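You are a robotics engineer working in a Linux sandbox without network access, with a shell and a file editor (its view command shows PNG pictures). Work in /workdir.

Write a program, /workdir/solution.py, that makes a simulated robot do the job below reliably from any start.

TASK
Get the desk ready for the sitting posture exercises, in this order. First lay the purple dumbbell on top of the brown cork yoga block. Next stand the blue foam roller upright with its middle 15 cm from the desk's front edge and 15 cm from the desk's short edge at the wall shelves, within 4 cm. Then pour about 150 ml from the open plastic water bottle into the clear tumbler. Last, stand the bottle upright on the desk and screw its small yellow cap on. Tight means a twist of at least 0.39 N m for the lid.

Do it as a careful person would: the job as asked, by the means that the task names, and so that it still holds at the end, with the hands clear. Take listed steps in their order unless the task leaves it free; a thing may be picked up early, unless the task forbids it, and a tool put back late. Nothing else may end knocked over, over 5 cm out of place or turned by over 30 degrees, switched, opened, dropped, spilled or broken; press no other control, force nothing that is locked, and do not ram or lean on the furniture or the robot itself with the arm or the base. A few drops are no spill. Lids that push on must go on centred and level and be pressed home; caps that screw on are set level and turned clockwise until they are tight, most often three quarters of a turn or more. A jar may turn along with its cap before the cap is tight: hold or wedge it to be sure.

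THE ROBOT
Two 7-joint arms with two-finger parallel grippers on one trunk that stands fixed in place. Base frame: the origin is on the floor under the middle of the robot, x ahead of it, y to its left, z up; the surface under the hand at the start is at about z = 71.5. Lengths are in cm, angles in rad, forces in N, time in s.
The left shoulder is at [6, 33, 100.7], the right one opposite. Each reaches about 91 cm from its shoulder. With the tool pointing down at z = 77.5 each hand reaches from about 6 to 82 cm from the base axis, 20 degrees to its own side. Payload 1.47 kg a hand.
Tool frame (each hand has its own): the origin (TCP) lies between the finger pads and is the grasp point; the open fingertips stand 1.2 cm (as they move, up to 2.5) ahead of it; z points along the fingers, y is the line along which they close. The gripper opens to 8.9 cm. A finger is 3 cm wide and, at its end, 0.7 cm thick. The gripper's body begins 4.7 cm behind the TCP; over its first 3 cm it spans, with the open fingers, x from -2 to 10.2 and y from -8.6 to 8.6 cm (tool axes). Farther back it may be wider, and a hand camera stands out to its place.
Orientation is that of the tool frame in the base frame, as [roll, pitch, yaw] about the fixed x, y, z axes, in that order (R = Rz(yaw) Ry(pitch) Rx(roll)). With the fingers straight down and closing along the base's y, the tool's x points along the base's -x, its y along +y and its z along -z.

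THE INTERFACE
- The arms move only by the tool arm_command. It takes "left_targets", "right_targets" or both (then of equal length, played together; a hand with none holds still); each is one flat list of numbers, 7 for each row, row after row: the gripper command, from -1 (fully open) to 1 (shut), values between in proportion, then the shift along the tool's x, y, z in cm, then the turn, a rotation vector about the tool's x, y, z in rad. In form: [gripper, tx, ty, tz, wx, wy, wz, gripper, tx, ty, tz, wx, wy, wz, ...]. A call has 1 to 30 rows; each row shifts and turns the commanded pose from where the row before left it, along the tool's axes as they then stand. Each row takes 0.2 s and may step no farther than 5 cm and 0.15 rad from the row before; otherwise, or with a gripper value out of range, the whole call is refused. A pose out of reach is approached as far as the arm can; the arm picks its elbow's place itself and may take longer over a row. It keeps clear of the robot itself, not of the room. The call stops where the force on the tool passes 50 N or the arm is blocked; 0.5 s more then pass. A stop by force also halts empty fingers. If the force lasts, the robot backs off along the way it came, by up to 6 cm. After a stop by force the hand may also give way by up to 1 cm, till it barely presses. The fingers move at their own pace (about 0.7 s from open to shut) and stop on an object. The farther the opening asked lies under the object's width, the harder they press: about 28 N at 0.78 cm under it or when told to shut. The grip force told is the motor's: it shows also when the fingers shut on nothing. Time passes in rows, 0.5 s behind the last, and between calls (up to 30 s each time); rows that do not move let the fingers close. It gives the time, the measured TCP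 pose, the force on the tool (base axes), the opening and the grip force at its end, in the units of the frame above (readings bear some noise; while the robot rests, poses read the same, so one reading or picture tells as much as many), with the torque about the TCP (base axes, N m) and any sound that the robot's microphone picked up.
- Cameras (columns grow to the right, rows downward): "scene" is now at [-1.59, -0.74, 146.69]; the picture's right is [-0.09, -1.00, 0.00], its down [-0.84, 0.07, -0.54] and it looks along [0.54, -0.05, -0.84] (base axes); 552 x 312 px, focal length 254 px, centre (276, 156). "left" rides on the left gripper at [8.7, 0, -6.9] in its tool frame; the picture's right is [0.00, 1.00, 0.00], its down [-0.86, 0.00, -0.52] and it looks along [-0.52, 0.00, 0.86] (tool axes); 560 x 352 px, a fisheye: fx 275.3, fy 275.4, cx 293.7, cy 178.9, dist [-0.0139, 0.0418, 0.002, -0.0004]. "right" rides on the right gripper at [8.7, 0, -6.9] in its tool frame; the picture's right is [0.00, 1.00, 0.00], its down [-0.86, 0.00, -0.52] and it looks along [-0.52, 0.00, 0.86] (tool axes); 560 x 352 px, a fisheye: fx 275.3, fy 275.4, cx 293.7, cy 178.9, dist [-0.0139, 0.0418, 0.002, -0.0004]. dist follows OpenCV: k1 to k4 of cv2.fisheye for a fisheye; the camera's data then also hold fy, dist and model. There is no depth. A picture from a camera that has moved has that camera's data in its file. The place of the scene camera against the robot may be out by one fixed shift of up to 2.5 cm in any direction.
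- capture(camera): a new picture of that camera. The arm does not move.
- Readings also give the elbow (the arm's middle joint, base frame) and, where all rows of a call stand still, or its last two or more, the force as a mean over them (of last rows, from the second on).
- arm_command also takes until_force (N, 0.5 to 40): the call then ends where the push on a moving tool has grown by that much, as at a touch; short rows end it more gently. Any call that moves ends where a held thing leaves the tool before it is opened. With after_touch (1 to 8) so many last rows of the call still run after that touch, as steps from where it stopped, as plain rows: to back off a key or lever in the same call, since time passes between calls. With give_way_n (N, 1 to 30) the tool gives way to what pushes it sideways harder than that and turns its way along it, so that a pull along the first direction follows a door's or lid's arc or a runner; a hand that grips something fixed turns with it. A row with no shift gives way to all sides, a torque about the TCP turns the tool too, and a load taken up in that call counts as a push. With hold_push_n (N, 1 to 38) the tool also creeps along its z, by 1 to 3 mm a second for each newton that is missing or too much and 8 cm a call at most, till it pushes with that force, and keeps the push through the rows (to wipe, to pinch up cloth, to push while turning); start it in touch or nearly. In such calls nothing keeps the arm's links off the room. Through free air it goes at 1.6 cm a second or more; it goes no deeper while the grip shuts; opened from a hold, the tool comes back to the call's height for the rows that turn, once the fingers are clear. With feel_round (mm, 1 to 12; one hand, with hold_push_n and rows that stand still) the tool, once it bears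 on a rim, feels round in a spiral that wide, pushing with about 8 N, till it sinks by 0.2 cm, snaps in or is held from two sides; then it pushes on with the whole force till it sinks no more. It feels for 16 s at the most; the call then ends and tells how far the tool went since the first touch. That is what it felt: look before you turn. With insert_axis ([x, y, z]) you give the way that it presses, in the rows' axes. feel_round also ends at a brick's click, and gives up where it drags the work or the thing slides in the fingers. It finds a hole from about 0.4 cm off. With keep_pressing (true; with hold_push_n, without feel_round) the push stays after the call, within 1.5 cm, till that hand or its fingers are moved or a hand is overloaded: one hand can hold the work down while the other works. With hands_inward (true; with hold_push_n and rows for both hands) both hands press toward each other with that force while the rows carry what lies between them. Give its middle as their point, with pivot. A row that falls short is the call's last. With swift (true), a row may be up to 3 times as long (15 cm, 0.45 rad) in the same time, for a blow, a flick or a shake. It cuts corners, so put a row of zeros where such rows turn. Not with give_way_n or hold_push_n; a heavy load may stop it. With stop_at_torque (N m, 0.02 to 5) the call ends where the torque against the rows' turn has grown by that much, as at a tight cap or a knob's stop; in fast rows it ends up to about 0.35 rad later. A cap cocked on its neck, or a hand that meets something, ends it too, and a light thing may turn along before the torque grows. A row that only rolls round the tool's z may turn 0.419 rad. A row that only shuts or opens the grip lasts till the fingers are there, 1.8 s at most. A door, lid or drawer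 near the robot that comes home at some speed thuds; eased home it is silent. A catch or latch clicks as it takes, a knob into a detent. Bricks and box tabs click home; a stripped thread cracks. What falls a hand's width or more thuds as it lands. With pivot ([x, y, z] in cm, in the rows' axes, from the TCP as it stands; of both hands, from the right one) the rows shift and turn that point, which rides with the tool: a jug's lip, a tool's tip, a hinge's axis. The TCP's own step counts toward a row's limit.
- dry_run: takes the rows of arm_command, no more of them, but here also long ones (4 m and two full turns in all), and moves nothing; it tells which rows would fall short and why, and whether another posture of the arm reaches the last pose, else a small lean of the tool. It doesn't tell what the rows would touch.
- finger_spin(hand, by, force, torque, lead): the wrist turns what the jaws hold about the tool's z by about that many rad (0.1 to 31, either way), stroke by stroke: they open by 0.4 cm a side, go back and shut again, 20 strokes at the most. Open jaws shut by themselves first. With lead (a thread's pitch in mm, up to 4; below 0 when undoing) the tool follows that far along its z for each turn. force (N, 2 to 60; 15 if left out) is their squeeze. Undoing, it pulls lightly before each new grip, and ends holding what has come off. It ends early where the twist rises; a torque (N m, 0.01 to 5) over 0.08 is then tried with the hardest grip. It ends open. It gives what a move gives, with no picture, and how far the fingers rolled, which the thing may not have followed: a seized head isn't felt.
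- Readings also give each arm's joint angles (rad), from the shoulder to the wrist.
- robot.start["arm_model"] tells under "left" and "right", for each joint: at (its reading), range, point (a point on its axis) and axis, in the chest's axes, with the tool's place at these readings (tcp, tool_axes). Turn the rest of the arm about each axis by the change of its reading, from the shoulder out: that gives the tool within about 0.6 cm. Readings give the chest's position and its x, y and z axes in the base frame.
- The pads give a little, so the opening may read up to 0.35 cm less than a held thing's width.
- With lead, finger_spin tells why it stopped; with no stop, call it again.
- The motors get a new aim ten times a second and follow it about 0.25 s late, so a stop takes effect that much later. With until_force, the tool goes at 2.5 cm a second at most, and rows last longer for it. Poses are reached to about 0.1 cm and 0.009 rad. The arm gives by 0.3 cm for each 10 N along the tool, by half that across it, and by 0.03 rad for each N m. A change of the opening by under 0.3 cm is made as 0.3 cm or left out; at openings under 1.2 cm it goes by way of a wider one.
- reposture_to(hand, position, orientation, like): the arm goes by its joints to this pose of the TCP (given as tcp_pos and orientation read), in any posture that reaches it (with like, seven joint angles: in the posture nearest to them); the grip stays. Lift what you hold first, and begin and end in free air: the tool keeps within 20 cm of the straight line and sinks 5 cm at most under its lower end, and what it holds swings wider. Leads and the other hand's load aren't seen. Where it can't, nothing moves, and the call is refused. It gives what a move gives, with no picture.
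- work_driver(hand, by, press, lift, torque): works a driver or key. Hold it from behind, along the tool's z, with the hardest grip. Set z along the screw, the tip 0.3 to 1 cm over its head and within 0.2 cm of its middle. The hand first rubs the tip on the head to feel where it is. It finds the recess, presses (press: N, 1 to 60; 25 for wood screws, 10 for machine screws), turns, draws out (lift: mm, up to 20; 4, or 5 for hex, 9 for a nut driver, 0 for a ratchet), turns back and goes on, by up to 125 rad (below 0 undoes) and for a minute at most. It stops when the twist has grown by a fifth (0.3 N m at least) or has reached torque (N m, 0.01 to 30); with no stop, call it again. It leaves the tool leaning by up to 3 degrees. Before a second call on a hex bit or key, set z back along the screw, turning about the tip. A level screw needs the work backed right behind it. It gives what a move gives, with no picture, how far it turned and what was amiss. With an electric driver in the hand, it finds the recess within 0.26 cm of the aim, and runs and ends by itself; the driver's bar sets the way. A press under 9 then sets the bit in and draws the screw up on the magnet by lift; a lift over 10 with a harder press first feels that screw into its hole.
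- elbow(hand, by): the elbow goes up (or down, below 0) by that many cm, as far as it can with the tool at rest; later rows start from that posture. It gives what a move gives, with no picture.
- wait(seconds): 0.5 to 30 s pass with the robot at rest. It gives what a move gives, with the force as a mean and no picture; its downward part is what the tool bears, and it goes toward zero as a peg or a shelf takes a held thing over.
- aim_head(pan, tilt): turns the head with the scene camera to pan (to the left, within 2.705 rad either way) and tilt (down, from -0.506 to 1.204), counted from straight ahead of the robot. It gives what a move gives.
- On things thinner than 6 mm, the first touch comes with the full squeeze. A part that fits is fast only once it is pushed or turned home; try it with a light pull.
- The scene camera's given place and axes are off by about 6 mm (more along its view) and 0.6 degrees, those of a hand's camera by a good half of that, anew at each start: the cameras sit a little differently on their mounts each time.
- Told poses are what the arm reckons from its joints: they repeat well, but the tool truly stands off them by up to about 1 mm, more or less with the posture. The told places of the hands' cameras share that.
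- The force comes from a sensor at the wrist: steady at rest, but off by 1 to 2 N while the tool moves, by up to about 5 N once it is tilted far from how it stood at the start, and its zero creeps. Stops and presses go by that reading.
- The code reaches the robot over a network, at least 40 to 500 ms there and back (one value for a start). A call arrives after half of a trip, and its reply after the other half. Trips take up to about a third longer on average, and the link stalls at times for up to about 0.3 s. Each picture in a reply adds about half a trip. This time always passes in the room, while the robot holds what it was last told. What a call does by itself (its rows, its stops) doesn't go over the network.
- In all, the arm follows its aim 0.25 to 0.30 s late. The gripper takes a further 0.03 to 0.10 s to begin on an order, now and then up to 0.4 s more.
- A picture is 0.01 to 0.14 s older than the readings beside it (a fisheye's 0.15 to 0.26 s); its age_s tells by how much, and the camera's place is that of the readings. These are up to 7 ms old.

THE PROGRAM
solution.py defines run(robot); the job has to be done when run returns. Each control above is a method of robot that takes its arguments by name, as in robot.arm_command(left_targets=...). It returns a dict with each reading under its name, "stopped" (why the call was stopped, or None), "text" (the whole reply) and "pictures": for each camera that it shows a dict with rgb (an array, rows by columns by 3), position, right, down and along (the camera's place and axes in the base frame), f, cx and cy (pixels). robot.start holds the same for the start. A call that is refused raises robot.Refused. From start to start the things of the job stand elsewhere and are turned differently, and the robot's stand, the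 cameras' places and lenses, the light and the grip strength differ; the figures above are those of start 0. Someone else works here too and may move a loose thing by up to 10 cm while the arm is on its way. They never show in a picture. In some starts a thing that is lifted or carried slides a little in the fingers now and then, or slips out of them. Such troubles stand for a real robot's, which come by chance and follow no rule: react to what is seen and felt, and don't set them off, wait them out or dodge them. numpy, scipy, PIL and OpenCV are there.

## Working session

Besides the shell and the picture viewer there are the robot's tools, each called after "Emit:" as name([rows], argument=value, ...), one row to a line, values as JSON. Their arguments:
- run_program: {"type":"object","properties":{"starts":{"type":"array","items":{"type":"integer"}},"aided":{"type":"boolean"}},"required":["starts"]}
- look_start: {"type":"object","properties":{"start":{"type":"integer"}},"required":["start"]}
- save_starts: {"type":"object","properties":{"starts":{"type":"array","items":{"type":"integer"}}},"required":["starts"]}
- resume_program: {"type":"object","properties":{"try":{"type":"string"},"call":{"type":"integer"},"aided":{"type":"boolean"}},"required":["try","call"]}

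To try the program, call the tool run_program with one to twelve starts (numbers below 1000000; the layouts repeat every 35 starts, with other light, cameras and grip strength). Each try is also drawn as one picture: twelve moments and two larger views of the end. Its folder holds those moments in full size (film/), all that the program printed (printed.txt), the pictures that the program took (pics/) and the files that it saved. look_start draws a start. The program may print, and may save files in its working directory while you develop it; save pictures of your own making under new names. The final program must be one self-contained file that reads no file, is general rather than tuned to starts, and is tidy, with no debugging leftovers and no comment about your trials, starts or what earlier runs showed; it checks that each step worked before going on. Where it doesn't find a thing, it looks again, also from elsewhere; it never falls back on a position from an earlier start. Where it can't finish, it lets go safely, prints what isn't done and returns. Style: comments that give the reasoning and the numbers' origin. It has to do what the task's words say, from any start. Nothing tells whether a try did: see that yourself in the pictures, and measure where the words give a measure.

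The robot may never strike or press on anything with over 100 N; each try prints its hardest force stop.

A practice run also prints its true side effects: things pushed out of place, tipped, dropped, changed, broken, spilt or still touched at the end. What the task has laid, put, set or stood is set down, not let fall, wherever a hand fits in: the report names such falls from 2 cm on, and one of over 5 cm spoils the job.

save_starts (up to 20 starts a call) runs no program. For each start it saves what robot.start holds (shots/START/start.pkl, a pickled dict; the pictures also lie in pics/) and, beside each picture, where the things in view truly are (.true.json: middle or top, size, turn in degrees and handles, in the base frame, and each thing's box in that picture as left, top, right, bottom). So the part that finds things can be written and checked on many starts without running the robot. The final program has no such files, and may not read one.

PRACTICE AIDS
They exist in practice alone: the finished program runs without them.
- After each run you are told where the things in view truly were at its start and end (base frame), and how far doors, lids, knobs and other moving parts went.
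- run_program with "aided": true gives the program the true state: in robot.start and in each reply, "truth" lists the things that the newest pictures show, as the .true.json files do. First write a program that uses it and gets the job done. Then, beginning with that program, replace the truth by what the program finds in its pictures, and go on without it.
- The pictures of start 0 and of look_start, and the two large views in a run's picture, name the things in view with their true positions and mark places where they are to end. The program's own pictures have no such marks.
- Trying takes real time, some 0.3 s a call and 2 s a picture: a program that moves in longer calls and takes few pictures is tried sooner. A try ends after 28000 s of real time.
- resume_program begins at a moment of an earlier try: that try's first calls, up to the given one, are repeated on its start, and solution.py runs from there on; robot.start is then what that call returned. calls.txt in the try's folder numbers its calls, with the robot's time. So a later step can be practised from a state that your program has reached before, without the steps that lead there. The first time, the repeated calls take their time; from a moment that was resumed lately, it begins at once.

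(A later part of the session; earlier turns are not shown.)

```bash
cd /workdir; cat src/60_room.py src/65_motions.py
```

```text
# ----------------------------------------------------------------------------
# What stands where.
# ----------------------------------------------------------------------------

ROUND_THINGS = {"roller": (ROLLER_RADIUS, ROLLER_HEIGHT), "bottle": (BOTTLE_RADIUS, BOTTLE_HEIGHT),
                "tumbler": (GLASS_RADIUS, GLASS_HEIGHT), "cap": (CAP_RADIUS, CAP_HEIGHT)}


class Room:
    """The latest sighting of each thing: its x, y and turn."""

    def __init__(self):
        self.corner = None       # the desk's front edge (x) and its edge at the shelves (y)
        self.at = {}
        self.bell_floor = DESK_Z     # the level that the dumbbell lies on

    def roller_goal(self):
        return self.corner + (ROLLER_FROM_EDGES, -ROLLER_FROM_EDGES)

    def solid(self, name):
        at = self.at[name]
        if name == "dumbbell":
            return Box(point(at, self.bell_floor + BELL_FLATS / 2), (BELL_LENGTH, 5.9, BELL_FLATS), at[2])
        if name == "block":
            return Box(point(at, DESK_Z + BLOCK_SIZE[2] / 2), BLOCK_SIZE, at[2])
        radius, height = ROUND_THINGS[name]
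        return Post(at, radius, DESK_Z + height)

    def obstacles(self):
        robot = {"deck": Box.spanning((-20, -50, 0), (16, 50, 74.5)), "head": Post((-7, 0), 7, 165)}
        if self.corner is None:      # nothing is seen yet: stay near, and above the tallest thing
            return {**robot, "unseen things": Box.spanning((17, -200, 0), (200, 200, DESK_Z + ROLLER_HEIGHT + 1)),
                    "unseen furniture": Box.spanning((58, -200, 0), (200, 200, 300))}
        front, left = self.corner

        def zone(behind_front, right_of_left, top):
            return Box.spanning((front + behind_front, left - 150, 0),
                                (front + 200, left - right_of_left, DESK_Z + top))

        # The rear of the desk carries other equipment in rising rows; it and the
        # shelves are kept clear as whole zones, measured from the desk's corner.
        return {
            "desk": zone(0, 0, 0),
            "timer": zone(28, 51, 5.5),
            "low row": zone(31, 24, 7),
            "middle row": zone(40, 65, 13),
            "back row": zone(59, 48, 32),
            "pedal exerciser": zone(28, 110, 32),
            "shelves": Box.spanning((front + 45, left + 7, 0), (300, 300, 300)),
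            "wall cupboard": Box.spanning((front + 38, left - 5, DESK_Z + 59), (300, 300, 300)),
            **robot,
            **{name: self.solid(name) for name in self.at},
        }
# ----------------------------------------------------------------------------
# The motions of the job.
# ----------------------------------------------------------------------------

LOW = ("desk", "timer", "low row", "cap")      # what fingers come close to down at the desk


def in_tool(balls, place, frame):
    """Balls given in the base frame (m by 4), as seen from each of the tool poses."""
    centres = (balls[:, :3] - place[..., None, :]) @ frame
    return np.concatenate([centres, np.broadcast_to(balls[:, 3:], centres.shape[:-1] + (1,))], -1)


def upright_balls(at, shape):
    return np.array([(at[0], at[1], DESK_Z + z, radius) for z, radius in shape])


def level(x, y):
    return point(np.stack([x, y], -1), 0.0)


def camera_pose(eye, target, top):
    """Tool pose that puts the hand camera at eye, looking at target, with top up in the picture."""
    frame = tool_frame(target - eye, top) @ turn((0, CAMERA_LEAN, 0))
    return eye - apply(frame, CAMERA_IN_TOOL), frame


class Watch(Motion):
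    """Stand where the hand's camera sees the points past the other arm and the roller."""

    samples = 2500
    least_gap = 1.5

    def __init__(self, arm, room, points, other_arm, slope=(0.45, 1.2), distance=(28, 65), unlike=()):
        self.spans = {"bearing": (-np.pi, np.pi), "slope": slope, "distance": distance, "roll": (-np.pi, np.pi)}
        super().__init__(arm, room)
        self.points, self.other_arm, self.unlike = points, other_arm, unlike

    def draw(self, n, rng):
        return rng.uniform(self.low, self.high, (n, len(self.low)))

    def eye(self, c):
        outward = heading(c["bearing"]) * np.cos(c["slope"])[:, None] + UP * np.sin(c["slope"])[:, None]
        return self.points.mean(0) + outward * c["distance"][:, None]

    def steps(self, c):
        eye, target = self.eye(c), self.points.mean(0)
        top = apply(turn_about(unit(target - eye), c["roll"]), UP)
        return {"watch": Step(*camera_pose(eye, target, top), FULL_OPENING)}

    def dislike(self, c):
        eye = self.eye(c)
        shares = np.linspace(0.06, 0.85, 12)[:, None, None, None]
        sight = self.points + shares * (eye[:, None] - self.points)
        hidden = np.zeros(sight.shape[1:3], bool)
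        for blocker in [self.other_arm] + [self.room.solid(name) for name in self.room.at if name == "roller"]:
            hidden |= (blocker.distance(sight) < 0).any(0)
        same = sum(np.maximum(25 - norm(eye - other), 0) for other in self.unlike)
        crowded = np.maximum(15 - self.other_arm.distance(eye), 0)
        return 40 * hidden.mean(1) + 0.12 * c["distance"] + 0.5 * same + 0.3 * crowded


class Survey(Motion):
    """Two pictures from 54 cm over the desk, where the hand clears the roller
    by 14 cm. Leaning 25 degrees, they reach from before the desk's front edge
    to its back, and the fingers hide only the back."""

    spans = {"yaw": (-0.4, 0.4), "aside": (-3, 3)}
    samples, least_gap = 500, 1.0

    def steps(self, c):
        steps, ahead = {}, heading(c["yaw"])
        for name, y in zip(("first", "second"), (6, 32) if self.hand == "left" else (-14, -42)):
            eye = np.array([24.0, y, DESK_Z + 54]) + level(0 * c["aside"], c["aside"])
            steps[name] = Step(*camera_pose(eye, eye + np.tan(0.44) * ahead - UP, -ahead), FULL_OPENING)
        return steps

    def dislike(self, c):
        return 10 * np.abs(c["yaw"]) + 0.2 * np.abs(c["aside"])


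class BackOff(Motion):
    """Draw the open fingers straight back from a thing, then rise to free air."""

    spans = {"back": (4, 8), "rise": (0, 18), "ahead": (-12, 12), "aside": (-12, 12)}
    least_gap = -1.4

    def __init__(self, arm, room, pose, opening, thing):
        super().__init__(arm, room)
        self.start, self.opening, self.thing = pose, opening, thing

    def steps(self, c):
        place, frame = self.start
        back = place + c["back"][:, None] * (0.2 * UP - frame[:, 2])
        away = back + level(c["ahead"], c["aside"]) + UP * c["rise"][:, None]
        return {"back": Step(back, frame, self.opening, None, LOW + ("block", "other arm"), (self.thing,)),
                "away": Step(away, frame, self.opening)}

    def dislike(self, c):
        return 8 - c["back"] + 0.6 * (18 - c["rise"]) + 0.1 * np.hypot(c["ahead"], c["aside"])


class LayDumbbell(Motion):
    """Take the handle across its middle and lay it along the block's middle."""

    spans = {"flip": (-1, 1), "roll": (-0.5, 0.5), "pitch": (-0.55, 0.55), "turn": (-np.pi, np.pi),
             "skew": (-0.3, 0.3), "ahead": (-8, 25), "aside": (-20, 12), "higher": (0, 28)}
    in_hand = ("flip", "roll", "pitch")
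    samples = 4000
    opening = 5.0        # 1 cm to spare on each side of the handle
    lift = 11.0          # clears the block (7.5) and the desk's low row (7)

    def grasp(self, c, xy, yaw, floor):
        """Fingers leaning by roll and pitch, as deep as they can go with their
        lowest corner 0.3 cm over the floor."""
        along = heading(yaw + np.pi * (c["flip"] > 0))
        frame = turn_about(along, c["roll"]) @ turn_about(np.cross(UP, along), c["pitch"]) @ tool_frame(-UP, along)
        sink = np.abs(frame[:, 2, :])
        lowest = sink @ (1.5, self.opening / 2 + 0.7, tip_reach(BELL_HANDLE))
        back = np.maximum(lowest + 0.3 - BELL_FLATS / 2, 0.3) / sink[:, 2]
        return point(xy, floor + BELL_FLATS / 2) - back[:, None] * frame[..., 2], frame

    def steps(self, c):
        at, goal, floor = self.room.at["dumbbell"], self.room.at["block"], self.room.bell_floor
        place, frame = self.grasp(c, at, at[2], floor)
        swing = c["turn"] + wrap(goal[2] - at[2] - c["turn"], np.pi) + c["skew"]
        laid, laid_frame = self.grasp(c, goal, at[2] + swing, DESK_Z + BLOCK_SIZE[2])
        lift = self.lift - (floor - DESK_Z)
        up = place + lift * (UP - frame[..., 2] * (1, 1, 0))
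        near, over = place - 6 * frame[..., 2], point(laid, up[:, 2])
        via = (up + over) / 2 + level(c["ahead"], c["aside"]) + UP * c["higher"][:, None]
        middle, along = point(at, floor + BELL_FLATS / 2), heading(at[2])
        load = in_tool(np.array([(*(middle + s * along), r) for s, r in
                                 ((-6.4, 3.0), (-2, 1.6), (2, 1.6), (6.4, 3.0))]), place, frame)
        held, low = ("dumbbell",), LOW + ("block",)
        return {"hover": Step(near + 1.1 * (up - place), frame, self.opening),
                "near": Step(near, frame, self.opening, None, low + held),
                "grasp": Step(place, frame, self.opening, None, low, held),
                "up": Step(up, frame, BELL_HANDLE, load, low, held),
                "via": Step(via, turn_about(UP, swing / 2) @ frame, BELL_HANDLE, load, (), held),
                "over": Step(over, laid_frame, BELL_HANDLE, load, (), held),
                "down": Step(laid, laid_frame, self.opening, load, low, held),
                "off": Step(laid - 8 * laid_frame[..., 2], laid_frame, self.opening, None, low, held)}

    def dislike(self, c):
        return (8 * c["roll"] ** 2 + 6 * c["pitch"] ** 2 + 15 * c["skew"] ** 2 + 0.2 * c["higher"]
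                + 0.02 * np.hypot(c["ahead"], c["aside"]))


class StandRoller(Motion):
    """The roller is wider than the jaws but hollow: take it by its wall, from
    above, and carry it just clear of the desk."""

    spans = {"side": (-np.pi, np.pi), "flip": (-1, 1), "spin": (-0.4, 0.4), "ahead": (-14, 14),
             "aside": (-14, 14), "off_x": (-2, 2), "off_y": (-2, 2)}
    in_hand = ("side", "flip")
    opening = 5.0
    lift = 2.5
    depth = 1.5          # TCP under the rim: the pads hold 4 cm, the camera stays 3 cm clear

    def grasp(self, c, xy, spin):
        side = c["side"] + spin
        place = point(xy, DESK_Z + ROLLER_HEIGHT - self.depth) + heading(side) * (ROLLER_RADIUS + ROLLER_BORE) / 2
        return place, fingers_down(side + np.where(c["flip"] > 0, 1, -1) * np.pi / 2)

    def steps(self, c):
        at, lift = self.room.at["roller"], self.lift * UP
        goal = point(self.room.roller_goal(), 0.0) + level(c["off_x"], c["off_y"])
        place, frame = self.grasp(c, at, 0.0)
        via, via_frame = self.grasp(c, (goal + point(at, 0.0)) / 2 + level(c["ahead"], c["aside"]), c["spin"] / 2)
        stood, stood_frame = self.grasp(c, goal, c["spin"])
        load = in_tool(upright_balls(at, [(z, ROLLER_RADIUS) for z in (2, 7, 14, 21)]), place, frame)
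        held, wall = ("roller",), ROLLER_RADIUS - ROLLER_BORE
        return {"hover": Step(place + 15 * UP, frame, self.opening),
                "near": Step(place + 7 * UP, frame, self.opening),
                "grasp": Step(place, frame, self.opening, None, (), held),
                "up": Step(place + lift, frame, wall, load, LOW + ("block", "dumbbell"), held),
                "via": Step(via + lift, via_frame, wall, load, ("desk",), held),
                "over": Step(stood + lift, stood_frame, wall, load, ("desk",), held),
                "down": Step(stood, stood_frame, wall, load, ("desk",), held),
                "off": Step(stood + 9 * UP, stood_frame, self.opening, None, (), held)}

    def dislike(self, c):
        return 3 * np.hypot(c["off_x"], c["off_y"]) + 2 * c["spin"] ** 2 + 0.1 * np.hypot(c["ahead"], c["aside"])


class HoldBottle(Motion):
    """Take the bottle from the side, slanting down so that the forearm
    passes over the other things, with the camera underneath."""

    spans = {"approach": (-1.9, 1.9), "pitch": (0.3, 0.47)}      # any steeper, the palm would touch the bottle
    in_hand = ("approach", "pitch")
    closing_in = ("before", "grasp")
    opening = FULL_OPENING
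    height = 9.3         # pads inside the straight part (to 12.5), near the water's middle
    short = 0.9          # the TCP stays this far before the bottle's axis, for the palm's sake

    def __init__(self, arm, room):
        super().__init__(arm, room)
        self.outward = np.arctan2(*(room.at["bottle"][:2] - arm.shoulder[:2])[::-1])

    def slanted(self, c, pitch, back, height):
        ahead = heading(self.outward + c["approach"])
        return (point(self.room.at["bottle"], DESK_Z + height) - back * ahead,
                tool_frame(ahead - UP * np.tan(pitch)[..., None], -UP))

    def grasp(self, c):
        return self.slanted(c, c["pitch"], self.short, self.height)

    def steps(self, c):
        # Pitched by 1 rad the camera looks down onto the yellow collar at 26 degrees.
        return {"hover": Step(*self.slanted(c, 1.1, 8, 33), FULL_OPENING),
                "near": Step(*self.slanted(c, 1.0, 5, 27), FULL_OPENING),
                "before": Step(*self.slanted(c, c["pitch"], 3.5, 17), FULL_OPENING, None, ("bottle",)),
                "grasp": Step(*self.grasp(c), FULL_OPENING, None, (), ("bottle",))}


class LiftBottle(HoldBottle):
    lift = 3.0
    shape = ((2.6, 3.3), (6, 3.3), (9, 3.3), (12, 3.3), (15, 2.7), (17.5, 1.9), (20, 1.7))     # heights and radii

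    def steps(self, c):
        place, frame = self.grasp(c)
        load = in_tool(upright_balls(self.room.at["bottle"], self.shape), place, frame)
        return {**super().steps(c), "up": Step(place + self.lift * UP, frame, 2 * BOTTLE_RADIUS, load, LOW, ("bottle",))}


class Pour(LiftBottle):
    """Carry the bottle low to the tumbler and tilt it there."""

    spans = {**HoldBottle.spans, "spin": (-1.3, 1.3), "toward": (-2.0, 2.0), "ahead": (-12, 12), "aside": (-12, 12)}
    samples = 10000
    steepest = np.radians(99)        # leaves about 20 ml in the bottle

    def __init__(self, arm, room):
        super().__init__(arm, room)
        self.mouth = BOTTLE_HEIGHT - self.height     # from the pads to the lip, along the bottle

    def tilted(self, c, tilt):
        """Tool pose at that tilt. The lip is over the tumbler from 40 degrees
        on, before even a full bottle runs, and as low as the bottle's foot over
        the desk and its neck over the rim allow."""
        toward = heading(self.outward + c["approach"] + c["spin"] + c["toward"])
        lean = turn(np.cross(UP, toward) * tilt)
        height = max(BOTTLE_HEIGHT * np.cos(tilt) + 2.0 * np.sin(tilt) + np.interp(tilt, (0, 0.9), (self.lift, 1.8)),
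                     GLASS_HEIGHT + np.interp(tilt, (1.0, 1.5), (3.6, 2.2)))
        lip = point(self.room.at["tumbler"], DESK_Z + height) - toward * np.interp(tilt, (0, 0.7), (10.5, 1.1))
        grip = BOTTLE_LIP * toward + self.mouth * UP + self.short * heading(self.outward + c["approach"] + c["spin"])
        return (lip - apply(lean, grip),
                lean @ turn_about(UP, c["spin"]) @ self.grasp(c)[1])

    def at_tilt(self, tilt):
        place, frame = self.tilted(self.named(self.choice[None]), tilt)
        return place[0], frame[0]

    def steps(self, c):
        steps = super().steps(c)
        up, beside = steps["up"], self.tilted(c, 0.0)
        via = (up.place + beside[0]) / 2 + level(c["ahead"], c["aside"])
        held = up._replace(touch=("desk",))
        steps["via"] = held._replace(place=via, frame=turn_about(UP, c["spin"] / 2) @ up.frame)
        steps["beside"] = Step(*beside, *held[2:])
        # The neck has to come close to the rim, so only the body counts from here on.
        for tilt in np.linspace(0, self.steepest, 7)[1:]:
            steps[tilt] = Step(*self.tilted(c, tilt), *held._replace(load=up.load[:, :4])[2:])
        return steps

    def dislike(self, c):
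        # Tilting about the closing line would leave the weight to the pads' friction alone.
        cost = 3 * np.cos(c["toward"]) ** 2 + 0.05 * np.hypot(c["ahead"], c["aside"])
        # While it is upright the bottle stays over the desk, where it could be set down.
        beside = self.tilted(c, 0.0)[0][:, 0]
        via = (self.room.at["bottle"][0] + beside) / 2 + c["ahead"]
        return cost + 2 * np.maximum(self.room.corner[0] + 3.5 - np.minimum(beside, via), 0)


class StandBottle(Motion):
    """Set the held, upright bottle down on a free spot, with room round it
    for the hand that will hold it and the one that fetches the cap."""

    spans = {"to_x": (-30, 30), "to_y": (-30, 45), "spin": (-1.5, 1.5), "ahead": (-12, 12), "aside": (-10, 10)}
    tries = 2000

    def __init__(self, arm, room, pose):
        super().__init__(arm, room)
        self.start = pose
        self.ahead = unit(pose[1][:, 2] * (1, 1, 0))
        self.axis = pose[0] + Pour.short * self.ahead

    def spot(self, c):
        return point(self.axis, DESK_Z + Pour.height) + level(c["to_x"], c["to_y"])

    def steps(self, c):
        place, frame = self.start
        balls = upright_balls(self.axis, Pour.shape) + (0, 0, place[2] - Pour.height - DESK_Z, 0)
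        held = (2 * BOTTLE_RADIUS, in_tool(balls, place, frame), ("desk",), ("bottle",))
        spin = turn_about(UP, c["spin"])
        stood, stood_frame = self.spot(c) - Pour.short * apply(spin, self.ahead), spin @ frame
        over = stood + Pour.lift * UP
        via = (place + over) / 2 + level(c["ahead"], c["aside"])
        off = stood - 6 * stood_frame[..., 2] + 1.2 * UP
        return {"via": Step(via, turn_about(UP, c["spin"] / 2) @ frame, *held),
                "over": Step(over, stood_frame, *held),
                "down": Step(stood, stood_frame, FULL_OPENING, *held[1:]),
                "off": Step(off, stood_frame, FULL_OPENING, None, (), ("bottle",)),
                "away": Step(off + 10 * UP, stood_frame, FULL_OPENING, None, (), ("bottle",))}

    def dislike(self, c):
        spot, front = self.spot(c)[:, :2], self.room.corner[0]
        # Well out in front of the trunk both arms reach the bottle without crowding each other.
        cost = 0.25 * norm(spot - (front + 20, -12)) + 0.05 * np.hypot(c["ahead"], c["aside"])
        for name, wanted in (("cap", 18), ("tumbler", 14), ("roller", 26)):
            cost = cost + np.maximum(wanted - norm(spot - self.room.at[name][:2]), 0)
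        via = (self.start[0][0] + spot[:, 0]) / 2 + c["ahead"]
        return cost + 10 * np.maximum(front + 7 - spot[:, 0], 0) + 2 * np.maximum(front + 3.5 - via, 0)


class PutCapOn(Motion):
    """Take the cap from above and bring it onto the neck, with room to twist.
    The camera sees the collar from "over" just as it saw the cap from "near",
    so its own errors are the same in both and cancel."""

    spans = {"yaw": (-np.pi, np.pi), "spin": (-1.6, 1.6)}
    in_hand = ("yaw",)
    samples = 1500
    opening = 5.2
    height = 0.2 + tip_reach(2 * CAP_RADIUS)     # TCP over the cap's lower edge
    stroke = 1.4         # what finger_spin turns the hand by, with a margin
    viewing = 9.5        # TCP over what the camera measures

    def steps(self, c):
        place, frame = point(self.room.at["cap"], DESK_Z + self.height), fingers_down(c["yaw"])
        seat, yaw = point(self.room.at["bottle"], DESK_Z + BOTTLE_HEIGHT - CAP_SINK + self.height), c["yaw"] + c["spin"]
        over = point(seat, DESK_Z + COLLAR_HEIGHT + self.viewing)
        on = (self.opening, None, ("bottle", "other arm"))
        return {"hover": Step(place + 19 * UP, frame, self.opening),
                "near": Step(point(place, DESK_Z + CAP_HEIGHT / 2 + self.viewing), frame, self.opening),
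                "grasp": Step(place, frame, self.opening, None, LOW),
                "up": Step(point(place, over[2]), frame, 2 * CAP_RADIUS, None, LOW),
                "over": Step(over, fingers_down(yaw), self.opening),
                "down": Step(seat, fingers_down(yaw), *on),
                "one way": Step(seat, fingers_down(yaw - self.stroke), *on),
                "other way": Step(seat, fingers_down(yaw + self.stroke), *on)}

    def dislike(self, c):
        return 0.3 * np.abs(c["spin"])
```

```bash
cd /workdir; sed -n 1,290p src/70_job.py
```

```text
# ----------------------------------------------------------------------------
# Working with two hands: one does the work, the other lends its camera.
# ----------------------------------------------------------------------------

OTHER = {"left": "right", "right": "left"}

# What the fingers' opening may read on each thing (cm); the roller's foam gives most.
GRIP_WIDTHS = {"dumbbell": (2.3, 3.5), "roller": (0.8, 2.4), "bottle": (5.4, 6.8), "cap": (2.6, 3.5)}
LEAST_WEIGHT = {"dumbbell": 6.5, "roller": 4.2}      # two thirds of what they weigh, N

Grip = namedtuple("Grip", "name opening unloaded", defaults=(None,))     # unloaded: the force before the lift


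class Hands:
    def __init__(self, robot):
        self.rig, self.room = Rig(robot), Room()
        self.arms = self.rig.arms
        self.rng = np.random.default_rng(0)
        self.stale = set()       # things that have to be looked for
        self.held = {}           # the Grip of each hand that has a thing between its fingers
        self.label = None        # on the bottle, while that is held
        self.slid = 0.0          # how far the bottle has slid down in the fingers

    # ---- Moving -------------------------------------------------------------

    def body(self, hand):
        return Balls.round(self.arms[hand], self.rig.joints(hand), self.rig.width(hand))

    def around(self, hand):
        return {**self.room.obstacles(), "other arm": self.body(OTHER[hand])}

    def around_parked(self, hand, *more):
        """The obstacles if the other arm gets out of the way as far as it can."""
        shoulder = self.arms[OTHER[hand]].shoulder
        fixed = Balls(np.float32([shoulder + z * UP for z in (-15, 0, 8)]), np.float32([9, 15, 14]))
        return {**self.room.obstacles(), "other arm": Balls.joined([fixed, *more])}

    def plan(self, motion, keep_clear=()):
        obstacles = self.around_parked(motion.hand, *keep_clear)
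        for _ in range(3):
            motion.plan(self.rig.joints(motion.hand), obstacles, self.rng)
            if motion.gap > motion.least_gap + 1.0:
                break
        if motion.gap < motion.least_gap:
            raise Again(f"no clear way for the {motion.hand} arm")
        return motion

    def adapt(self, motion, begin=None, keep=()):
        hand = motion.hand
        if not motion.adapt(self.rig.joints(hand), self.around(hand), self.rng, begin, keep):
            raise Again(f"no clear way on for the {hand} arm")

    def route(self, motion, other=None, direct=True):
        """To the motion's first posture; with other, once the other arm is at that one's."""
        hand, obstacles = motion.hand, self.around(motion.hand)
        if other:
            obstacles["other arm"] = Balls.round(other.arm, other.posture, FULL_OPENING)
        return joint_route(motion.arm, self.rig.joints(hand), motion.posture, self.rig.width(hand),
                           obstacles, self.rng, direct)

    def reach(self, motion, route=None):
        """Joint move to the posture in which the motion begins. The controller may refuse a route; then try another."""
        for attempt in range(4):
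            route = route if route and not attempt else self.route(motion, direct=not attempt)
            if route and self.rig.swing(motion.hand, route):
                return
        raise Again(f"no route for the {motion.hand} arm")

    def prepare(self, motions, points, during, **how):
        """Picks one of the motions together with a post for the other hand, from
        where that sees the points from that step on, and takes both arms there."""
        pairs = []
        for motion in motions:
            try:
                if motion.posture is None:
                    self.plan(motion)
                watch = Watch(self.arms[OTHER[motion.hand]], self.room, points, motion.swept(during), **how)
                pairs.append((motion, self.plan(watch, [motion.swept()])))
            except Again:
                continue
        for pair in sorted(pairs, key=lambda pair: pair[0].cost + 0.6 * pair[1].cost):
            for first, second in (pair, pair[::-1]):
                route = self.route(first)
                next_route = route and self.route(second, first)
                if next_route:
                    self.reach(first, route)
                    self.reach(second, next_route)
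                    return pair[0]
        raise Again("no way for the arms past each other")

    def go(self, motion, *names, **how):
        stopped = self.rig.glide(motion.hand, [motion.pose(name) for name in names], **how)
        if stopped:
            raise Again(stopped)

    # ---- Taking and leaving -------------------------------------------------

    def take(self, motion, name):
        """Closes in on a thing and grips it. Someone may move it at any time, so each stage ends with a look."""
        hand = motion.hand
        self.rig.grip(hand, motion.opening)
        self.spot(name, self.look(hand))
        for _ in range(3):
            self.adapt(motion)
            self.go(motion, "hover", "near")
            if self.spot(name, self.look(hand)) < 1.2:
                break
            self.rig.shift(hand, 8 * UP)
        else:
            raise Again(f"the {name} does not stay where it is seen")
        self.adapt(motion, "near", motion.in_hand)
        self.go(motion, "near")
        self.held[hand] = Grip(name, motion.opening)
        for stage in motion.closing_in:
            # 5 N is well over the 1 to 2 N that the sensor is off while moving.
            self.go(motion, stage, step=1.0, until_force=5)
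            if (name, stage) == ("bottle", "grasp"):     # the collar is out of sight here
                Label(self.look(hand), self.room.at[name])
            elif self.moved(name, self.look(hand)) is not False:
                raise Again(f"the {name} is no longer where it was")
        self.held[hand] = Grip(name, motion.opening, self.rig.weigh(hand))
        self.rig.grip(hand, 0.0)
        self.check_width(hand)
        if name == "bottle":
            self.label = Label(self.look(hand), self.room.at[name])

    def carry(self, motion, *names, step=2.5, stride=99.0, meanwhile=None):
        """A thing that slides down to the desk still fills the fingers, and
        would be dragged over: so the hand stops every stride cm to make sure."""
        hand = motion.hand
        for name in names:
            (place, frame), (goal, goal_frame) = self.rig.pose(hand), motion.pose(name)
            count = int(norm(goal - place) / stride) + 1
            for share in np.arange(1, count + 1) / count:
                stopped = self.rig.move(hand, place + share * (goal - place),
                                        turn(share * turn_between(frame, goal_frame)) @ frame, step=step, spin=0.1)
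                if stopped:
                    raise Again(stopped)
                self.check_grip(hand)
                if meanwhile:
                    meanwhile()

    def check_width(self, hand):
        name = self.held[hand].name
        if not GRIP_WIDTHS[name][0] < self.rig.width(hand) < GRIP_WIDTHS[name][1]:
            raise Again(f"the fingers are not on the {name}")

    def weight(self, hand):
        return self.held[hand].unloaded - self.rig.weigh(hand)

    def check_grip(self, hand):
        name = self.held[hand].name
        self.check_width(hand)
        if name in LEAST_WEIGHT and self.weight(hand) < LEAST_WEIGHT[name]:
            raise Again(f"the hand does not bear the {name}")
        if name == "bottle":     # too light for the wrist's sensor, which is off by 0.4 N after each move
            self.slid = self.label.slide(self.look(hand))
            if self.slid > LiftBottle.lift - 1:
                raise Again("the bottle has slid down in the fingers")

    def lower(self, hand, z, force):
        """Down until the held thing touches, which is expected at TCP height z."""
        place = self.rig.pose(hand)[0]
        return self.rig.move(hand, point(place, z - 0.9), step=0.25, ease=False, until_force=force)

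    def let_go(self, hand):
        """Opens the fingers and takes the hand up to free air. Gives a look from on the way."""
        name, opening, _ = self.held.pop(hand)
        self.rig.grip(hand, opening)
        place, frame = self.rig.pose(hand)
        motion = BackOff(self.arms[hand], self.room, (place, frame), opening, name)
        planned = motion.adapt(self.rig.joints(hand), self.around(hand), self.rng)
        self.rig.move(hand, motion.pose("back")[0] if planned else place - 6 * frame[:, 2], step=1.5)
        view = self.look(hand)
        if planned:
            self.rig.move(hand, motion.pose("away")[0])
        return view

    def free_hands(self):
        """After a failed attempt: whatever is still held is set down, not dropped."""
        for hand in sorted(self.held, reverse=True):
            if self.rig.asked[hand] == 0 and self.rig.width(hand) > 0.5:
                self.rig.move(hand, point(self.rig.pose(hand)[0], DESK_Z + 2), step=0.5, ease=False, until_force=4)
            self.let_go(hand)

    # ---- Looking ------------------------------------------------------------

    def look(self, hand):
        return View(self.rig.picture(hand), [self.body(hand), self.body(OTHER[hand])])

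    def sight(self, name, views, near=None):
        """Notes where the views show the thing. Tells whether they do."""
        at = FINDERS[name](views, self.room, near)
        if at is not None:
            # Both ends of the dumbbell and the block look alike: keep the turn continuous.
            old = self.room.at.get(name, at)[2]
            self.room.at[name] = np.array([at[0], at[1], old + wrap(at[2] - old, np.pi)])
        return at is not None

    def spot(self, name, *views):
        """Finds a thing again near where it was. Gives how far from there it is."""
        old = self.room.at[name]
        if not self.sight(name, views, old):
            raise Again(f"the {name} is not in sight")
        change = self.room.at[name] - old
        return norm(change[:2]) + 5 * abs(change[2])

    def moved(self, name, view):
        """Whether the view shows the thing elsewhere than noted; None if it does not show it."""
        at = FINDERS[name]([view], self.room, self.room.at[name])
        return None if at is None else bool(norm(at[:2] - self.room.at[name][:2]) > 1.5)

    def seek(self, name):
        """Looks for a thing from ever other places: first where it was, then all over the desk."""
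        front, left = self.room.corner
        targets = [self.room.at[name][:2]] * 2 if name in self.room.at else []
        targets += [(front + behind, left - right) for behind, right in ((20, 55), (40, 15), (18, 85), (18, 25))] * 2
        views = []
        for target in targets:
            hand = "left" if target[1] > 0 else "right"
            watch = Watch(self.arms[hand], self.room, ring(point(target, DESK_Z + 5), 10, 6), self.body(OTHER[hand]),
                          (0.8, 1.4), (42, 60), [view.position for view in views])
            try:
                self.reach(self.plan(watch, [self.body(OTHER[hand])]))
            except Again:
                continue
            views.append(self.look(hand))
            if self.sight(name, views[-2:]):
                self.stale.discard(name)
                return
        raise Trouble(f"the {name} is nowhere to be seen")

    def survey(self):
        """Both hands look the desk over, and end well apart."""
        views, turns = [], ["right", "left"]
        for hand in turns:
            motion = Survey(self.arms[hand], self.room)
            try:
                if not motion.adapt(self.rig.joints(hand), self.around(hand), self.rng):
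                    self.reach(self.plan(motion, [self.body(OTHER[hand])]))
                for name in ("first", "second"):
                    self.go(motion, name)
                    views.append(self.look(hand))
            except Again:
                if len(turns) < 4:       # the other arm may be in the way: that one first
                    turns.append(hand)
        if self.room.corner is None:
            self.room.corner = self.find_corner(views)
        self.stale = {name for name in FINDERS if not self.sight(name, views)}

    def find_corner(self, views):
        for shift in ((0, 0, 0), (-5, 8, 0), (8, 0, 4), (0, -12, -4)):
            if any(shift):
                self.rig.shift("left", np.array(shift))
                views = views + [self.look("left")]
            corner = find_desk_corner(views)
            if corner is not None:
                return corner
        raise Trouble("the desk's corner is not to be seen")


# ----------------------------------------------------------------------------
# The job.
# ----------------------------------------------------------------------------


def retained_ml(tilt):
    """Water that the bottle keeps at a tilt: what lies under its lip's level."""
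    z = np.arange(0.05, BOTTLE_HEIGHT, 0.1)
    radius = np.interp(z, (0, 1.5, 12.8, 16, 19, BOTTLE_HEIGHT), (2.6, 3.15, 3.15, 2.25, 1.25, 1.1))
    s = np.clip(((BOTTLE_HEIGHT - z) / np.tan(tilt) - 1.1) / radius, -1, 1)
    return 0.1 * np.sum(radius ** 2 * (np.pi / 2 + np.arcsin(s) + s * np.sqrt(1 - s * s)))


def tilt_for(ml):
    tilts = np.linspace(Pour.steepest, 0.8, 80)
    return float(np.interp(ml, [retained_ml(tilt) for tilt in tilts], tilts))


class Job(Hands):
    def __init__(self, robot):
        super().__init__(robot)
        self.tilt = 0.0          # of the bottle
        self.ml = 0.0            # in the tumbler

    def lay_dumbbell(self):
        if self.dumbbell_is_on_block():
            return
        room, block = self.room, self.room.solid("block")
        top = block.centre + [(x, y, BLOCK_SIZE[2] / 2) for x in (-10, 0, 10) for y in (-5.5, 5.5)] @ block.frame.T
```

```bash
cd /workdir; sed -n 290,540p src/70_job.py; cat dev/aided.py
```

```text
        top = block.centre + [(x, y, BLOCK_SIZE[2] / 2) for x in (-10, 0, 10) for y in (-5.5, 5.5)] @ block.frame.T
        motion = self.prepare([LayDumbbell(self.arms["left"], room)], top, "over", distance=(35, 70))
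        self.take(motion, "dumbbell")
        self.carry(motion, "up", "via", "over")
        try:
            for _ in range(3):
                surveyed = room.at["block"]
                if self.spot("block", self.look("left"), self.look("right")) < 3.0:
                    room.at["block"] = surveyed      # half hidden, it is seen less well from here
                    break
                self.adapt(motion, "over", motion.in_hand)
                self.carry(motion, "over")
        except Again:
            self.carry(motion, "via", "up")
            raise
        if not self.lower("left", motion.pose("down")[0][2], 6):
            raise Again("the dumbbell did not meet the block")
        room.at["dumbbell"], room.bell_floor = room.at["block"].copy(), DESK_Z + BLOCK_SIZE[2]
        view = self.let_go("left")
        self.spot("block", view, self.look("right"))
        self.spot("dumbbell", view)
        if not self.dumbbell_is_on_block():
            raise Again("the dumbbell does not lie well on the block")

    def dumbbell_is_on_block(self):
        """The middles of both heads lie at least 1.5 cm inside the block's top."""
        at, block = self.room.at["dumbbell"], self.room.solid("block")
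        heads = point(at, 0.0) + np.outer((-1, 1), heading(at[2])) * (BELL_LENGTH - BELL_HEAD_LENGTH) / 2
        inside = block.half[:2] - np.abs((heads - block.centre) @ block.frame)[:, :2]
        return self.room.bell_floor > DESK_Z and inside.min() > 1.5

    def stand_roller(self):
        if self.roller_is_in_place():
            return
        room = self.room
        over_goal = ring(point(room.roller_goal(), DESK_Z + ROLLER_HEIGHT + 4), 9, 6)
        motion = self.prepare([StandRoller(self.arms["left"], room)], over_goal, "over", slope=(0.1, 1.0), distance=(45, 85))
        self.take(motion, "roller")
        self.carry(motion, "up", "via", "over", step=1.0, stride=4.0)
        if not self.lower("left", motion.pose("down")[0][2], 4):
            raise Again("the roller did not meet the desk")
        room.at["roller"] = point(room.roller_goal(), 0.0)
        self.spot("roller", self.let_go("left"))
        if not self.roller_is_in_place():
            raise Again("the roller is off its place")

    def roller_is_in_place(self):
        """With 1 cm to spare for the cameras' error."""
        return norm(self.room.at["roller"][:2] - self.room.roller_goal()) < ROLLER_TOLERANCE - 1

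    def pour(self):
        if self.ml > POUR_ML - 15:
            return
        room = self.room
        glass = np.vstack([ring(point(room.at["tumbler"], DESK_Z + z), 3.5, 6) for z in (4, GLASS_HEIGHT)])
        motion = self.prepare([Pour(arm, room) for arm in self.arms.values()], glass, "beside",
                              slope=(0.45, 0.8), distance=(28, 50))
        hand = motion.hand
        if self.spot("tumbler", self.look(OTHER[hand])) > 3.0:
            raise Again("the tumbler has been moved")
        self.take(motion, "bottle")
        self.carry(motion, "up", step=1.0)
        # The empty bottle weighs about 0.2 N, 100 ml of water 0.98 N.
        fill = (self.weight(hand) - 0.2) / 0.0098
        self.watch_tumbler(motion)
        self.adapt(motion, "via", motion.in_hand)
        self.carry(motion, "via", "beside", step=2.0, stride=5.0, meanwhile=lambda: self.watch_tumbler(motion))
        try:
            for tilt in (0.0, 0.6, 1.0):     # the fullest bottle begins to run at 1.2 rad
                motion.mouth = BOTTLE_HEIGHT - motion.height - self.slid
                self.tilt_to(motion, tilt)
                self.check_grip(hand)
                self.watch_tumbler(motion)
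            self.meter(motion, fill)
        finally:
            self.tilt_to(motion, 0.0)
        self.stand_bottle(hand)

    def tilt_to(self, motion, tilt, spin=0.07):
        count = int(abs(tilt - self.tilt) / 0.12) + 1
        poses = [motion.at_tilt(t) for t in np.linspace(self.tilt, tilt, count + 1)[1:]]
        self.tilt = tilt
        return self.rig.glide(motion.hand, poses, step=2.0, spin=spin, ease=False)

    def watch_tumbler(self, motion):
        view = self.look(OTHER[motion.hand])
        if self.moved("tumbler", view):
            raise Again("the tumbler has been moved")
        return view

    def poured(self, motion):
        self.ml = max(self.ml, water_in_tumbler(self.watch_tumbler(motion), self.room.at["tumbler"]))
        return self.ml

    def meter(self, motion, fill):
        """Tilts a little further whenever the water runs too slowly, and back
        once what has run and what is still to come make the amount."""
        # The weight tells the fill to 30 ml, so this tilt is short of the first drop.
        tilt, ml = tilt_for(fill + 45), self.ml
        for _ in range(4):
            for _ in range(45):
                clock = self.rig.now["clock"]
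                self.tilt_to(motion, tilt)
                before, ml = ml, self.poured(motion)
                flow = (ml - before) / (self.rig.now["clock"] - clock)
                self.note(tilt, ml, flow)  # DEV
                if ml + POUR_LAG * flow > POUR_ML - 3:
                    break
                if flow < np.interp(POUR_ML - ml, (10, 60), (4, 16)):
                    tilt = min(tilt + np.interp(POUR_ML - ml, (10, 60), (0.008, 0.02)), motion.steepest)
            self.tilt_to(motion, tilt - 0.25)
            self.rig.weigh(motion.hand)
            ml = self.poured(motion)
            self.note(tilt, ml, None)  # DEV
            if ml > POUR_ML - 10:
                return
            tilt -= 0.02
        raise Trouble(f"only {ml:.0f} ml came out of the bottle")

    def stand_bottle(self, hand):
        motion = StandBottle(self.arms[hand], self.room, self.rig.pose(hand))
        self.adapt(motion)
        self.carry(motion, "via", "over", step=2.0, stride=6.0)
        if not self.lower(hand, motion.pose("down")[0][2], 3.5):
            raise Again("the bottle did not meet the desk")
        self.room.at["bottle"] = point(motion.spot(motion.named(motion.choice[None]))[0], 0.0)
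        self.let_go(hand)

    def plan_hold_and_cap(self):
        """One hand keeps the bottle from turning, clear of the other one's way down to the cap."""
        column = Balls(np.float32([point(self.room.at["cap"], DESK_Z + z) for z in range(6, 40, 4)]), np.full(9, 7, np.float32))
        plans = []
        for hand in ("left", "right") * 3:
            hold, cap = HoldBottle(self.arms[hand], self.room), PutCapOn(self.arms[OTHER[hand]], self.room)
            hold.plan(self.rig.joints(hand), self.around_parked(hand, column), self.rng)
            if hold.gap > hold.least_gap:
                holder = Balls.round(hold.arm, hold.last_posture(), 2 * BOTTLE_RADIUS)
                cap.plan(self.rig.joints(cap.hand), {**self.room.obstacles(), "other arm": holder}, self.rng)
                if min(hold.gap, cap.gap) > 0.6:
                    return hold, cap
                if cap.gap > cap.least_gap:
                    plans.append((hold, cap))
        return min(plans, key=lambda plan: plan[0].cost + plan[1].cost, default=(None, None))

    def screw_cap_on(self):
        room = self.room
        round_cap = ring(point(room.at["cap"], DESK_Z + 1), 3, 4)
        hold, motion = self.plan_hold_and_cap()
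        if hold is None:
            lift = self.prepare([LiftBottle(arm, room) for arm in self.arms.values()], round_cap, "grasp")
            self.take(lift, "bottle")
            self.carry(lift, "up", step=1.0)
            self.stand_bottle(lift.hand)
            raise Again("the bottle had to be stood where both hands have room")
        self.prepare([hold], round_cap, "grasp")
        self.take(hold, "bottle")
        self.reach(motion)
        self.take(motion, "cap")
        self.carry(motion, "up")
        try:
            if not any(self.seat_cap(motion) and self.tighten(motion.hand) for _ in range(4)):
                raise Again("the cap does not go onto the neck")
        except Again:
            self.carry(motion, "over", "up")
            raise
        room.at.pop("cap")
        self.let_go(motion.hand)
        self.let_go(hold.hand)
        if not cap_is_on(self.look(motion.hand), room.at["bottle"]):
            print("cap not seen on")  # DEV

    def seat_cap(self, motion):
        """Sets the held cap on the neck. Tells whether it went down over the lip."""
        rig, hand = self.rig, motion.hand
        for _ in range(3):
            self.carry(motion, "over")
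            view = self.look(hand)
            if self.spot("bottle", view) < 0.6:
                break
        # The fingers centre the cap, so what shows of an offset along their line is the camera's error.
        seat, frame = motion.pose("down")
        seat = seat - find_held_cap(view, *rig.pose(hand)) * frame[:, 1]
        # The cap may have slid in the fingers: a first touch, 0.8 cm aside, finds the lip's height.
        rig.move(hand, seat + 0.8 * frame[:, 1] + (CAP_SINK + 1.2) * UP, frame, step=1.5)
        if not self.lower(hand, seat[2] + CAP_SINK, 3):
            return False
        lip = rig.pose(hand)[0][2]
        self.note_seat(hand, "lip", seat)  # DEV
        rig.glide(hand, [(rig.pose(hand)[0] + 0.6 * UP, frame), (point(seat, lip + 0.6), frame)], step=0.5)
        self.note_seat(hand, "above", seat)  # DEV
        self.lower(hand, lip - CAP_SINK, 4)
        self.note_seat(hand, "lowered", seat)  # DEV
        if rig.pose(hand)[0][2] > lip - CAP_SINK / 2:
            rig.send(hand, [np.zeros(6)] * 3, hold_push_n=8, feel_round=6)
            self.note_seat(hand, "felt", seat)  # DEV
        return rig.pose(hand)[0][2] < lip - CAP_SINK / 2

    def tighten(self, hand):
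        """A cap that is tight after less than half a turn is cocked: it is undone, to be set on anew."""
        turned = 0.0
        for _ in range(3):
            angle, tight = self.rig.screw(hand, 12.0, CAP_TORQUE)
            turned += angle
            print("screw", angle, tight, self.rig.now["stopped"])  # DEV
            if tight:
                break
        else:
            raise Trouble("the cap does not get tight")
        if turned < np.pi:
            self.rig.screw(hand, -turned - 1.0, 2 * CAP_TORQUE)
            self.rig.grip(hand, 0.0)
        return turned >= np.pi

    def attempt(self, step, needs):
        """Does a step, afresh after each mishap."""
        for _ in range(5):
            for name in self.stale.intersection(needs):
                self.seek(name)
            try:
                return step()
            except Again as mishap:
                print(f"{step.__name__}: {mishap}; trying again")
                self.free_hands()
                self.survey()
        raise Trouble("five attempts failed")


def run(robot, job=Job):
    job = job(robot)
    steps = [("the dumbbell is not on the block", job.lay_dumbbell, FINDERS),
             ("the roller is not in its place", job.stand_roller, ("roller",)),
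             ("the water is not poured", job.pour, ("bottle", "tumbler", "cap")),
             ("the cap is not screwed on", job.screw_cap_on, ("bottle", "cap"))]
    try:
        job.survey()
        while steps:
            job.attempt(*steps[0][1:])
            steps.pop(0)
    except (Trouble, Again, robot.Refused) as trouble:
        job.free_hands()
        print(f"Stopped: {trouble}. Not done: " + "; ".join(step[0] for step in steps) + ".")
    else:
        print("The job is done.")
"""Practice harness: logs every picture with the truth; optionally takes positions from the truth."""
import sys,pickle,time; sys.path.insert(0,'/workdir/dev')
import job as J; from job import *
np.set_printoptions(precision=2,suppress=True,linewidth=170)
NAMES={'dumbbell':'dumbbell','block':'yoga block','roller':'foam roller','bottle':'water bottle','tumbler':'tumbler','cap':'lid'}
def say(*a):
    with open('say.txt','a') as f: print(*a,file=f)
J.print=lambda *a:(say('PRINT',*a),print(*a))
WEIGH=True
class Tap:
    def __init__(s,robot): s._r=robot; s.truth={}; s.last={}; s.clock=0; s.note(robot.start)
    def note(s,r):
        if r.get('truth'): s.last={t['name']:t for t in r['truth']}; s.truth.update(s.last)
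        s.clock=r.get('clock',s.clock)
    def __getattr__(s,k):
        v=getattr(s._r,k)
        if k in('start','Refused'): return v
        def f(**a):
            try: r=v(**a)
            except s._r.Refused as e: say('REFUSED',k,e); raise
            s.note(r)
            if r.get('stopped'): say(f'   [{s.clock:.0f}]',k,r['stopped'][:90])
            return r
        return f
class Logged(Job):
    def __init__(s,robot):
        super().__init__(robot); s.tap=robot; s.log=[]; s.tag=''
    def say(s,*a): say(f'[{s.tap.clock:.0f}]',*a)
    def true(s,name):
        t=s.tap.truth.get(NAMES[name]); return None if t is None else np.array([*t['centre'][:2],np.radians(t['yaw']) if name in('dumbbell','block') else 0])
    def look(s,hand):
        v=super().look(hand)
        v.rec=dict(i=len(s.log),hand=hand,pic=v.raw,truth=dict(s.tap.truth),seen=list(s.tap.last),clock=s.tap.clock,uses=[],tag=s.tag,bodies=[(b.centres,b.radii) for b in (s.body(hand),s.body(OTHER[hand]))],
                   poses={h:s.rig.pose(h) for h in OTHER},held=dict(s.held),at={k:x.copy() for k,x in s.room.at.items()},corner=s.room.corner,floor=s.room.bell_floor,tilt=getattr(s,'tilt',None))
        s.log.append(v.rec); s.lastview=v; return v
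    def note(s,tilt,ml,flow):
        lv=s.lastview.level; s.say('tilt %.1f ml %.0f'%(np.degrees(tilt),ml),'flow',None if flow is None else round(flow,1),'level',np.array(lv),'#',s.lastview.rec['i'])
    def poured(s,m):
        ml=super().poured(m); s.lastview.rec['uses'].append('level'); return ml
    def note_seat(s,hand,what,seat):
        d=''
        if s.tap.truth and what!='lip':
            s.look(hand).rec['uses'].append('x '+what); t=s.tap.truth; d=np.array(t['lid']['centre'])-[*t['water bottle']['centre'][:2],0]; p,f=s.rig.pose(hand)
            d=('cap-bottle',(d*(1,1,0))@f,'z',d[2],'in hand',(t['lid']['centre']-p)@f,'tilts',t['lid']['tilt'],t['water bottle']['tilt'])
        s.say('seat',what,'z %.2f'%(s.rig.pose(hand)[0][2]-seat[2]),*d)
    def moved(s,name,view):
        view.rec['uses'].append(name); r=super().moved(name,view); tr=s.true(name)
        if r is not False or tr is not None and norm(tr[:2]-s.room.at[name][:2])>1.5: s.say('moved?',name,r,view.rec['i'],s.room.at[name],tr)
        return r
    def check_grip(s,hand):
        try: super().check_grip(hand)
        finally:
            if s.held[hand].name=='bottle':
                s.lastview.rec['uses'].append('label')
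                if abs(s.slid-getattr(s,'slid0',0))>0.12: s.say('slid',round(s.slid,2),s.lastview.rec['i']); s.slid0=s.slid
    def weight(s,hand):
        w=super().weight(hand); s.say('weight',round(w,2),'width',s.rig.width(hand)); return w
    def many_weights(s,hand):
        w=[]
        for k in range(10): s.rig.shift(hand,0.3*UP*(-1)**k); w.append(s.rig.weigh(hand))
        return np.array(w)
    def tilt_to(s,m,tilt,**k):
        was=s.tilt; r=super().tilt_to(m,tilt,**k)
        if tilt==0 and WEIGH: w=s.many_weights(m.hand); s.say('WEIGHED',round(s.ml),'%.3f %.2f'%(w.mean(),w.std()))
        return r
    def adapt(s,m,begin=None,keep=()):
        old=m.choice; super().adapt(m,begin,keep)
        if old is None or np.abs(old-m.choice).max()>1e-9: s.say('adapt',type(m).__name__,begin,m.choice)
    def prepare(s,*a,**k):
        m=super().prepare(*a,**k); s.say('prepared',type(m).__name__,m.hand,'cost %.1f gap %.1f'%(m.cost,m.gap),m.choice); return m
    def take(s,m,name):
        super().take(m,name); s.say('took',name,'width',s.rig.width(m.hand),'unloaded',s.held[m.hand].unloaded,*(('label',round(s.label.first,2),round(s.lastview.band.max(),2)) if name=='bottle' else ()))
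    def lower(s,hand,z,force):
        r=super().lower(hand,z,force); s.say('lowered to',round(s.rig.pose(hand)[0][2]-z,2)); return r
    def attempt(s,step,needs):
        s.tag=step.__name__; s.say('==',s.tag); return super().attempt(step,needs)
    def sight(s,name,views,near=None):
        for v in views: v.rec['uses'].append(name)
        ok=super().sight(name,views,near); tr=s.true(name); ids=[v.rec['i'] for v in views]
        if tr is not None and near is not None and norm(tr[:2]-near[:2])>2: s.say('MOVED',name,near,tr)
        if not ok: s.say('NOT FOUND',name,ids); return s.net(name,tr)
        at=s.room.at[name]
        if tr is not None:
            e=np.r_[at[:2]-tr[:2],np.degrees(wrap(at[2]-tr[2],np.pi))]
            if norm(e[:2])>(1.5 if name=='block' else 1.0) or abs(e[2])>8: s.say('WRONG',name,ids,e); s.net(name,tr)
        elif near is None or norm(at[:2]-near[:2])>1.0: s.say('saw',name,at,ids)
        return ok
    def net(s,name,tr): return False
class Aided(Logged):
    """The truth steps in only where perception fails."""
    def net(s,name,at):
        if at is None: s.say('no truth',name); return False
        old=s.room.at.get(name,at)[2]; s.room.at[name]=np.array([at[0],at[1],old+wrap(at[2]-old,np.pi)])
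        if name=='dumbbell': s.room.bell_floor=DESK_Z+(7.5 if s.tap.truth['dumbbell']['centre'][2]>79 else 0)
        return True
_init=View.__init__
def _keep(v,p,b): _init(v,p,b); v.raw={k:x for k,x in p.items()}
View.__init__=_keep
def go(robot,cls):
    made=[]
    def make(r): made.append(cls(r)); return made[0]
    try: J.run(Tap(robot),make)
    finally: pickle.dump(made[0].log,open('log.pkl','wb'))
```

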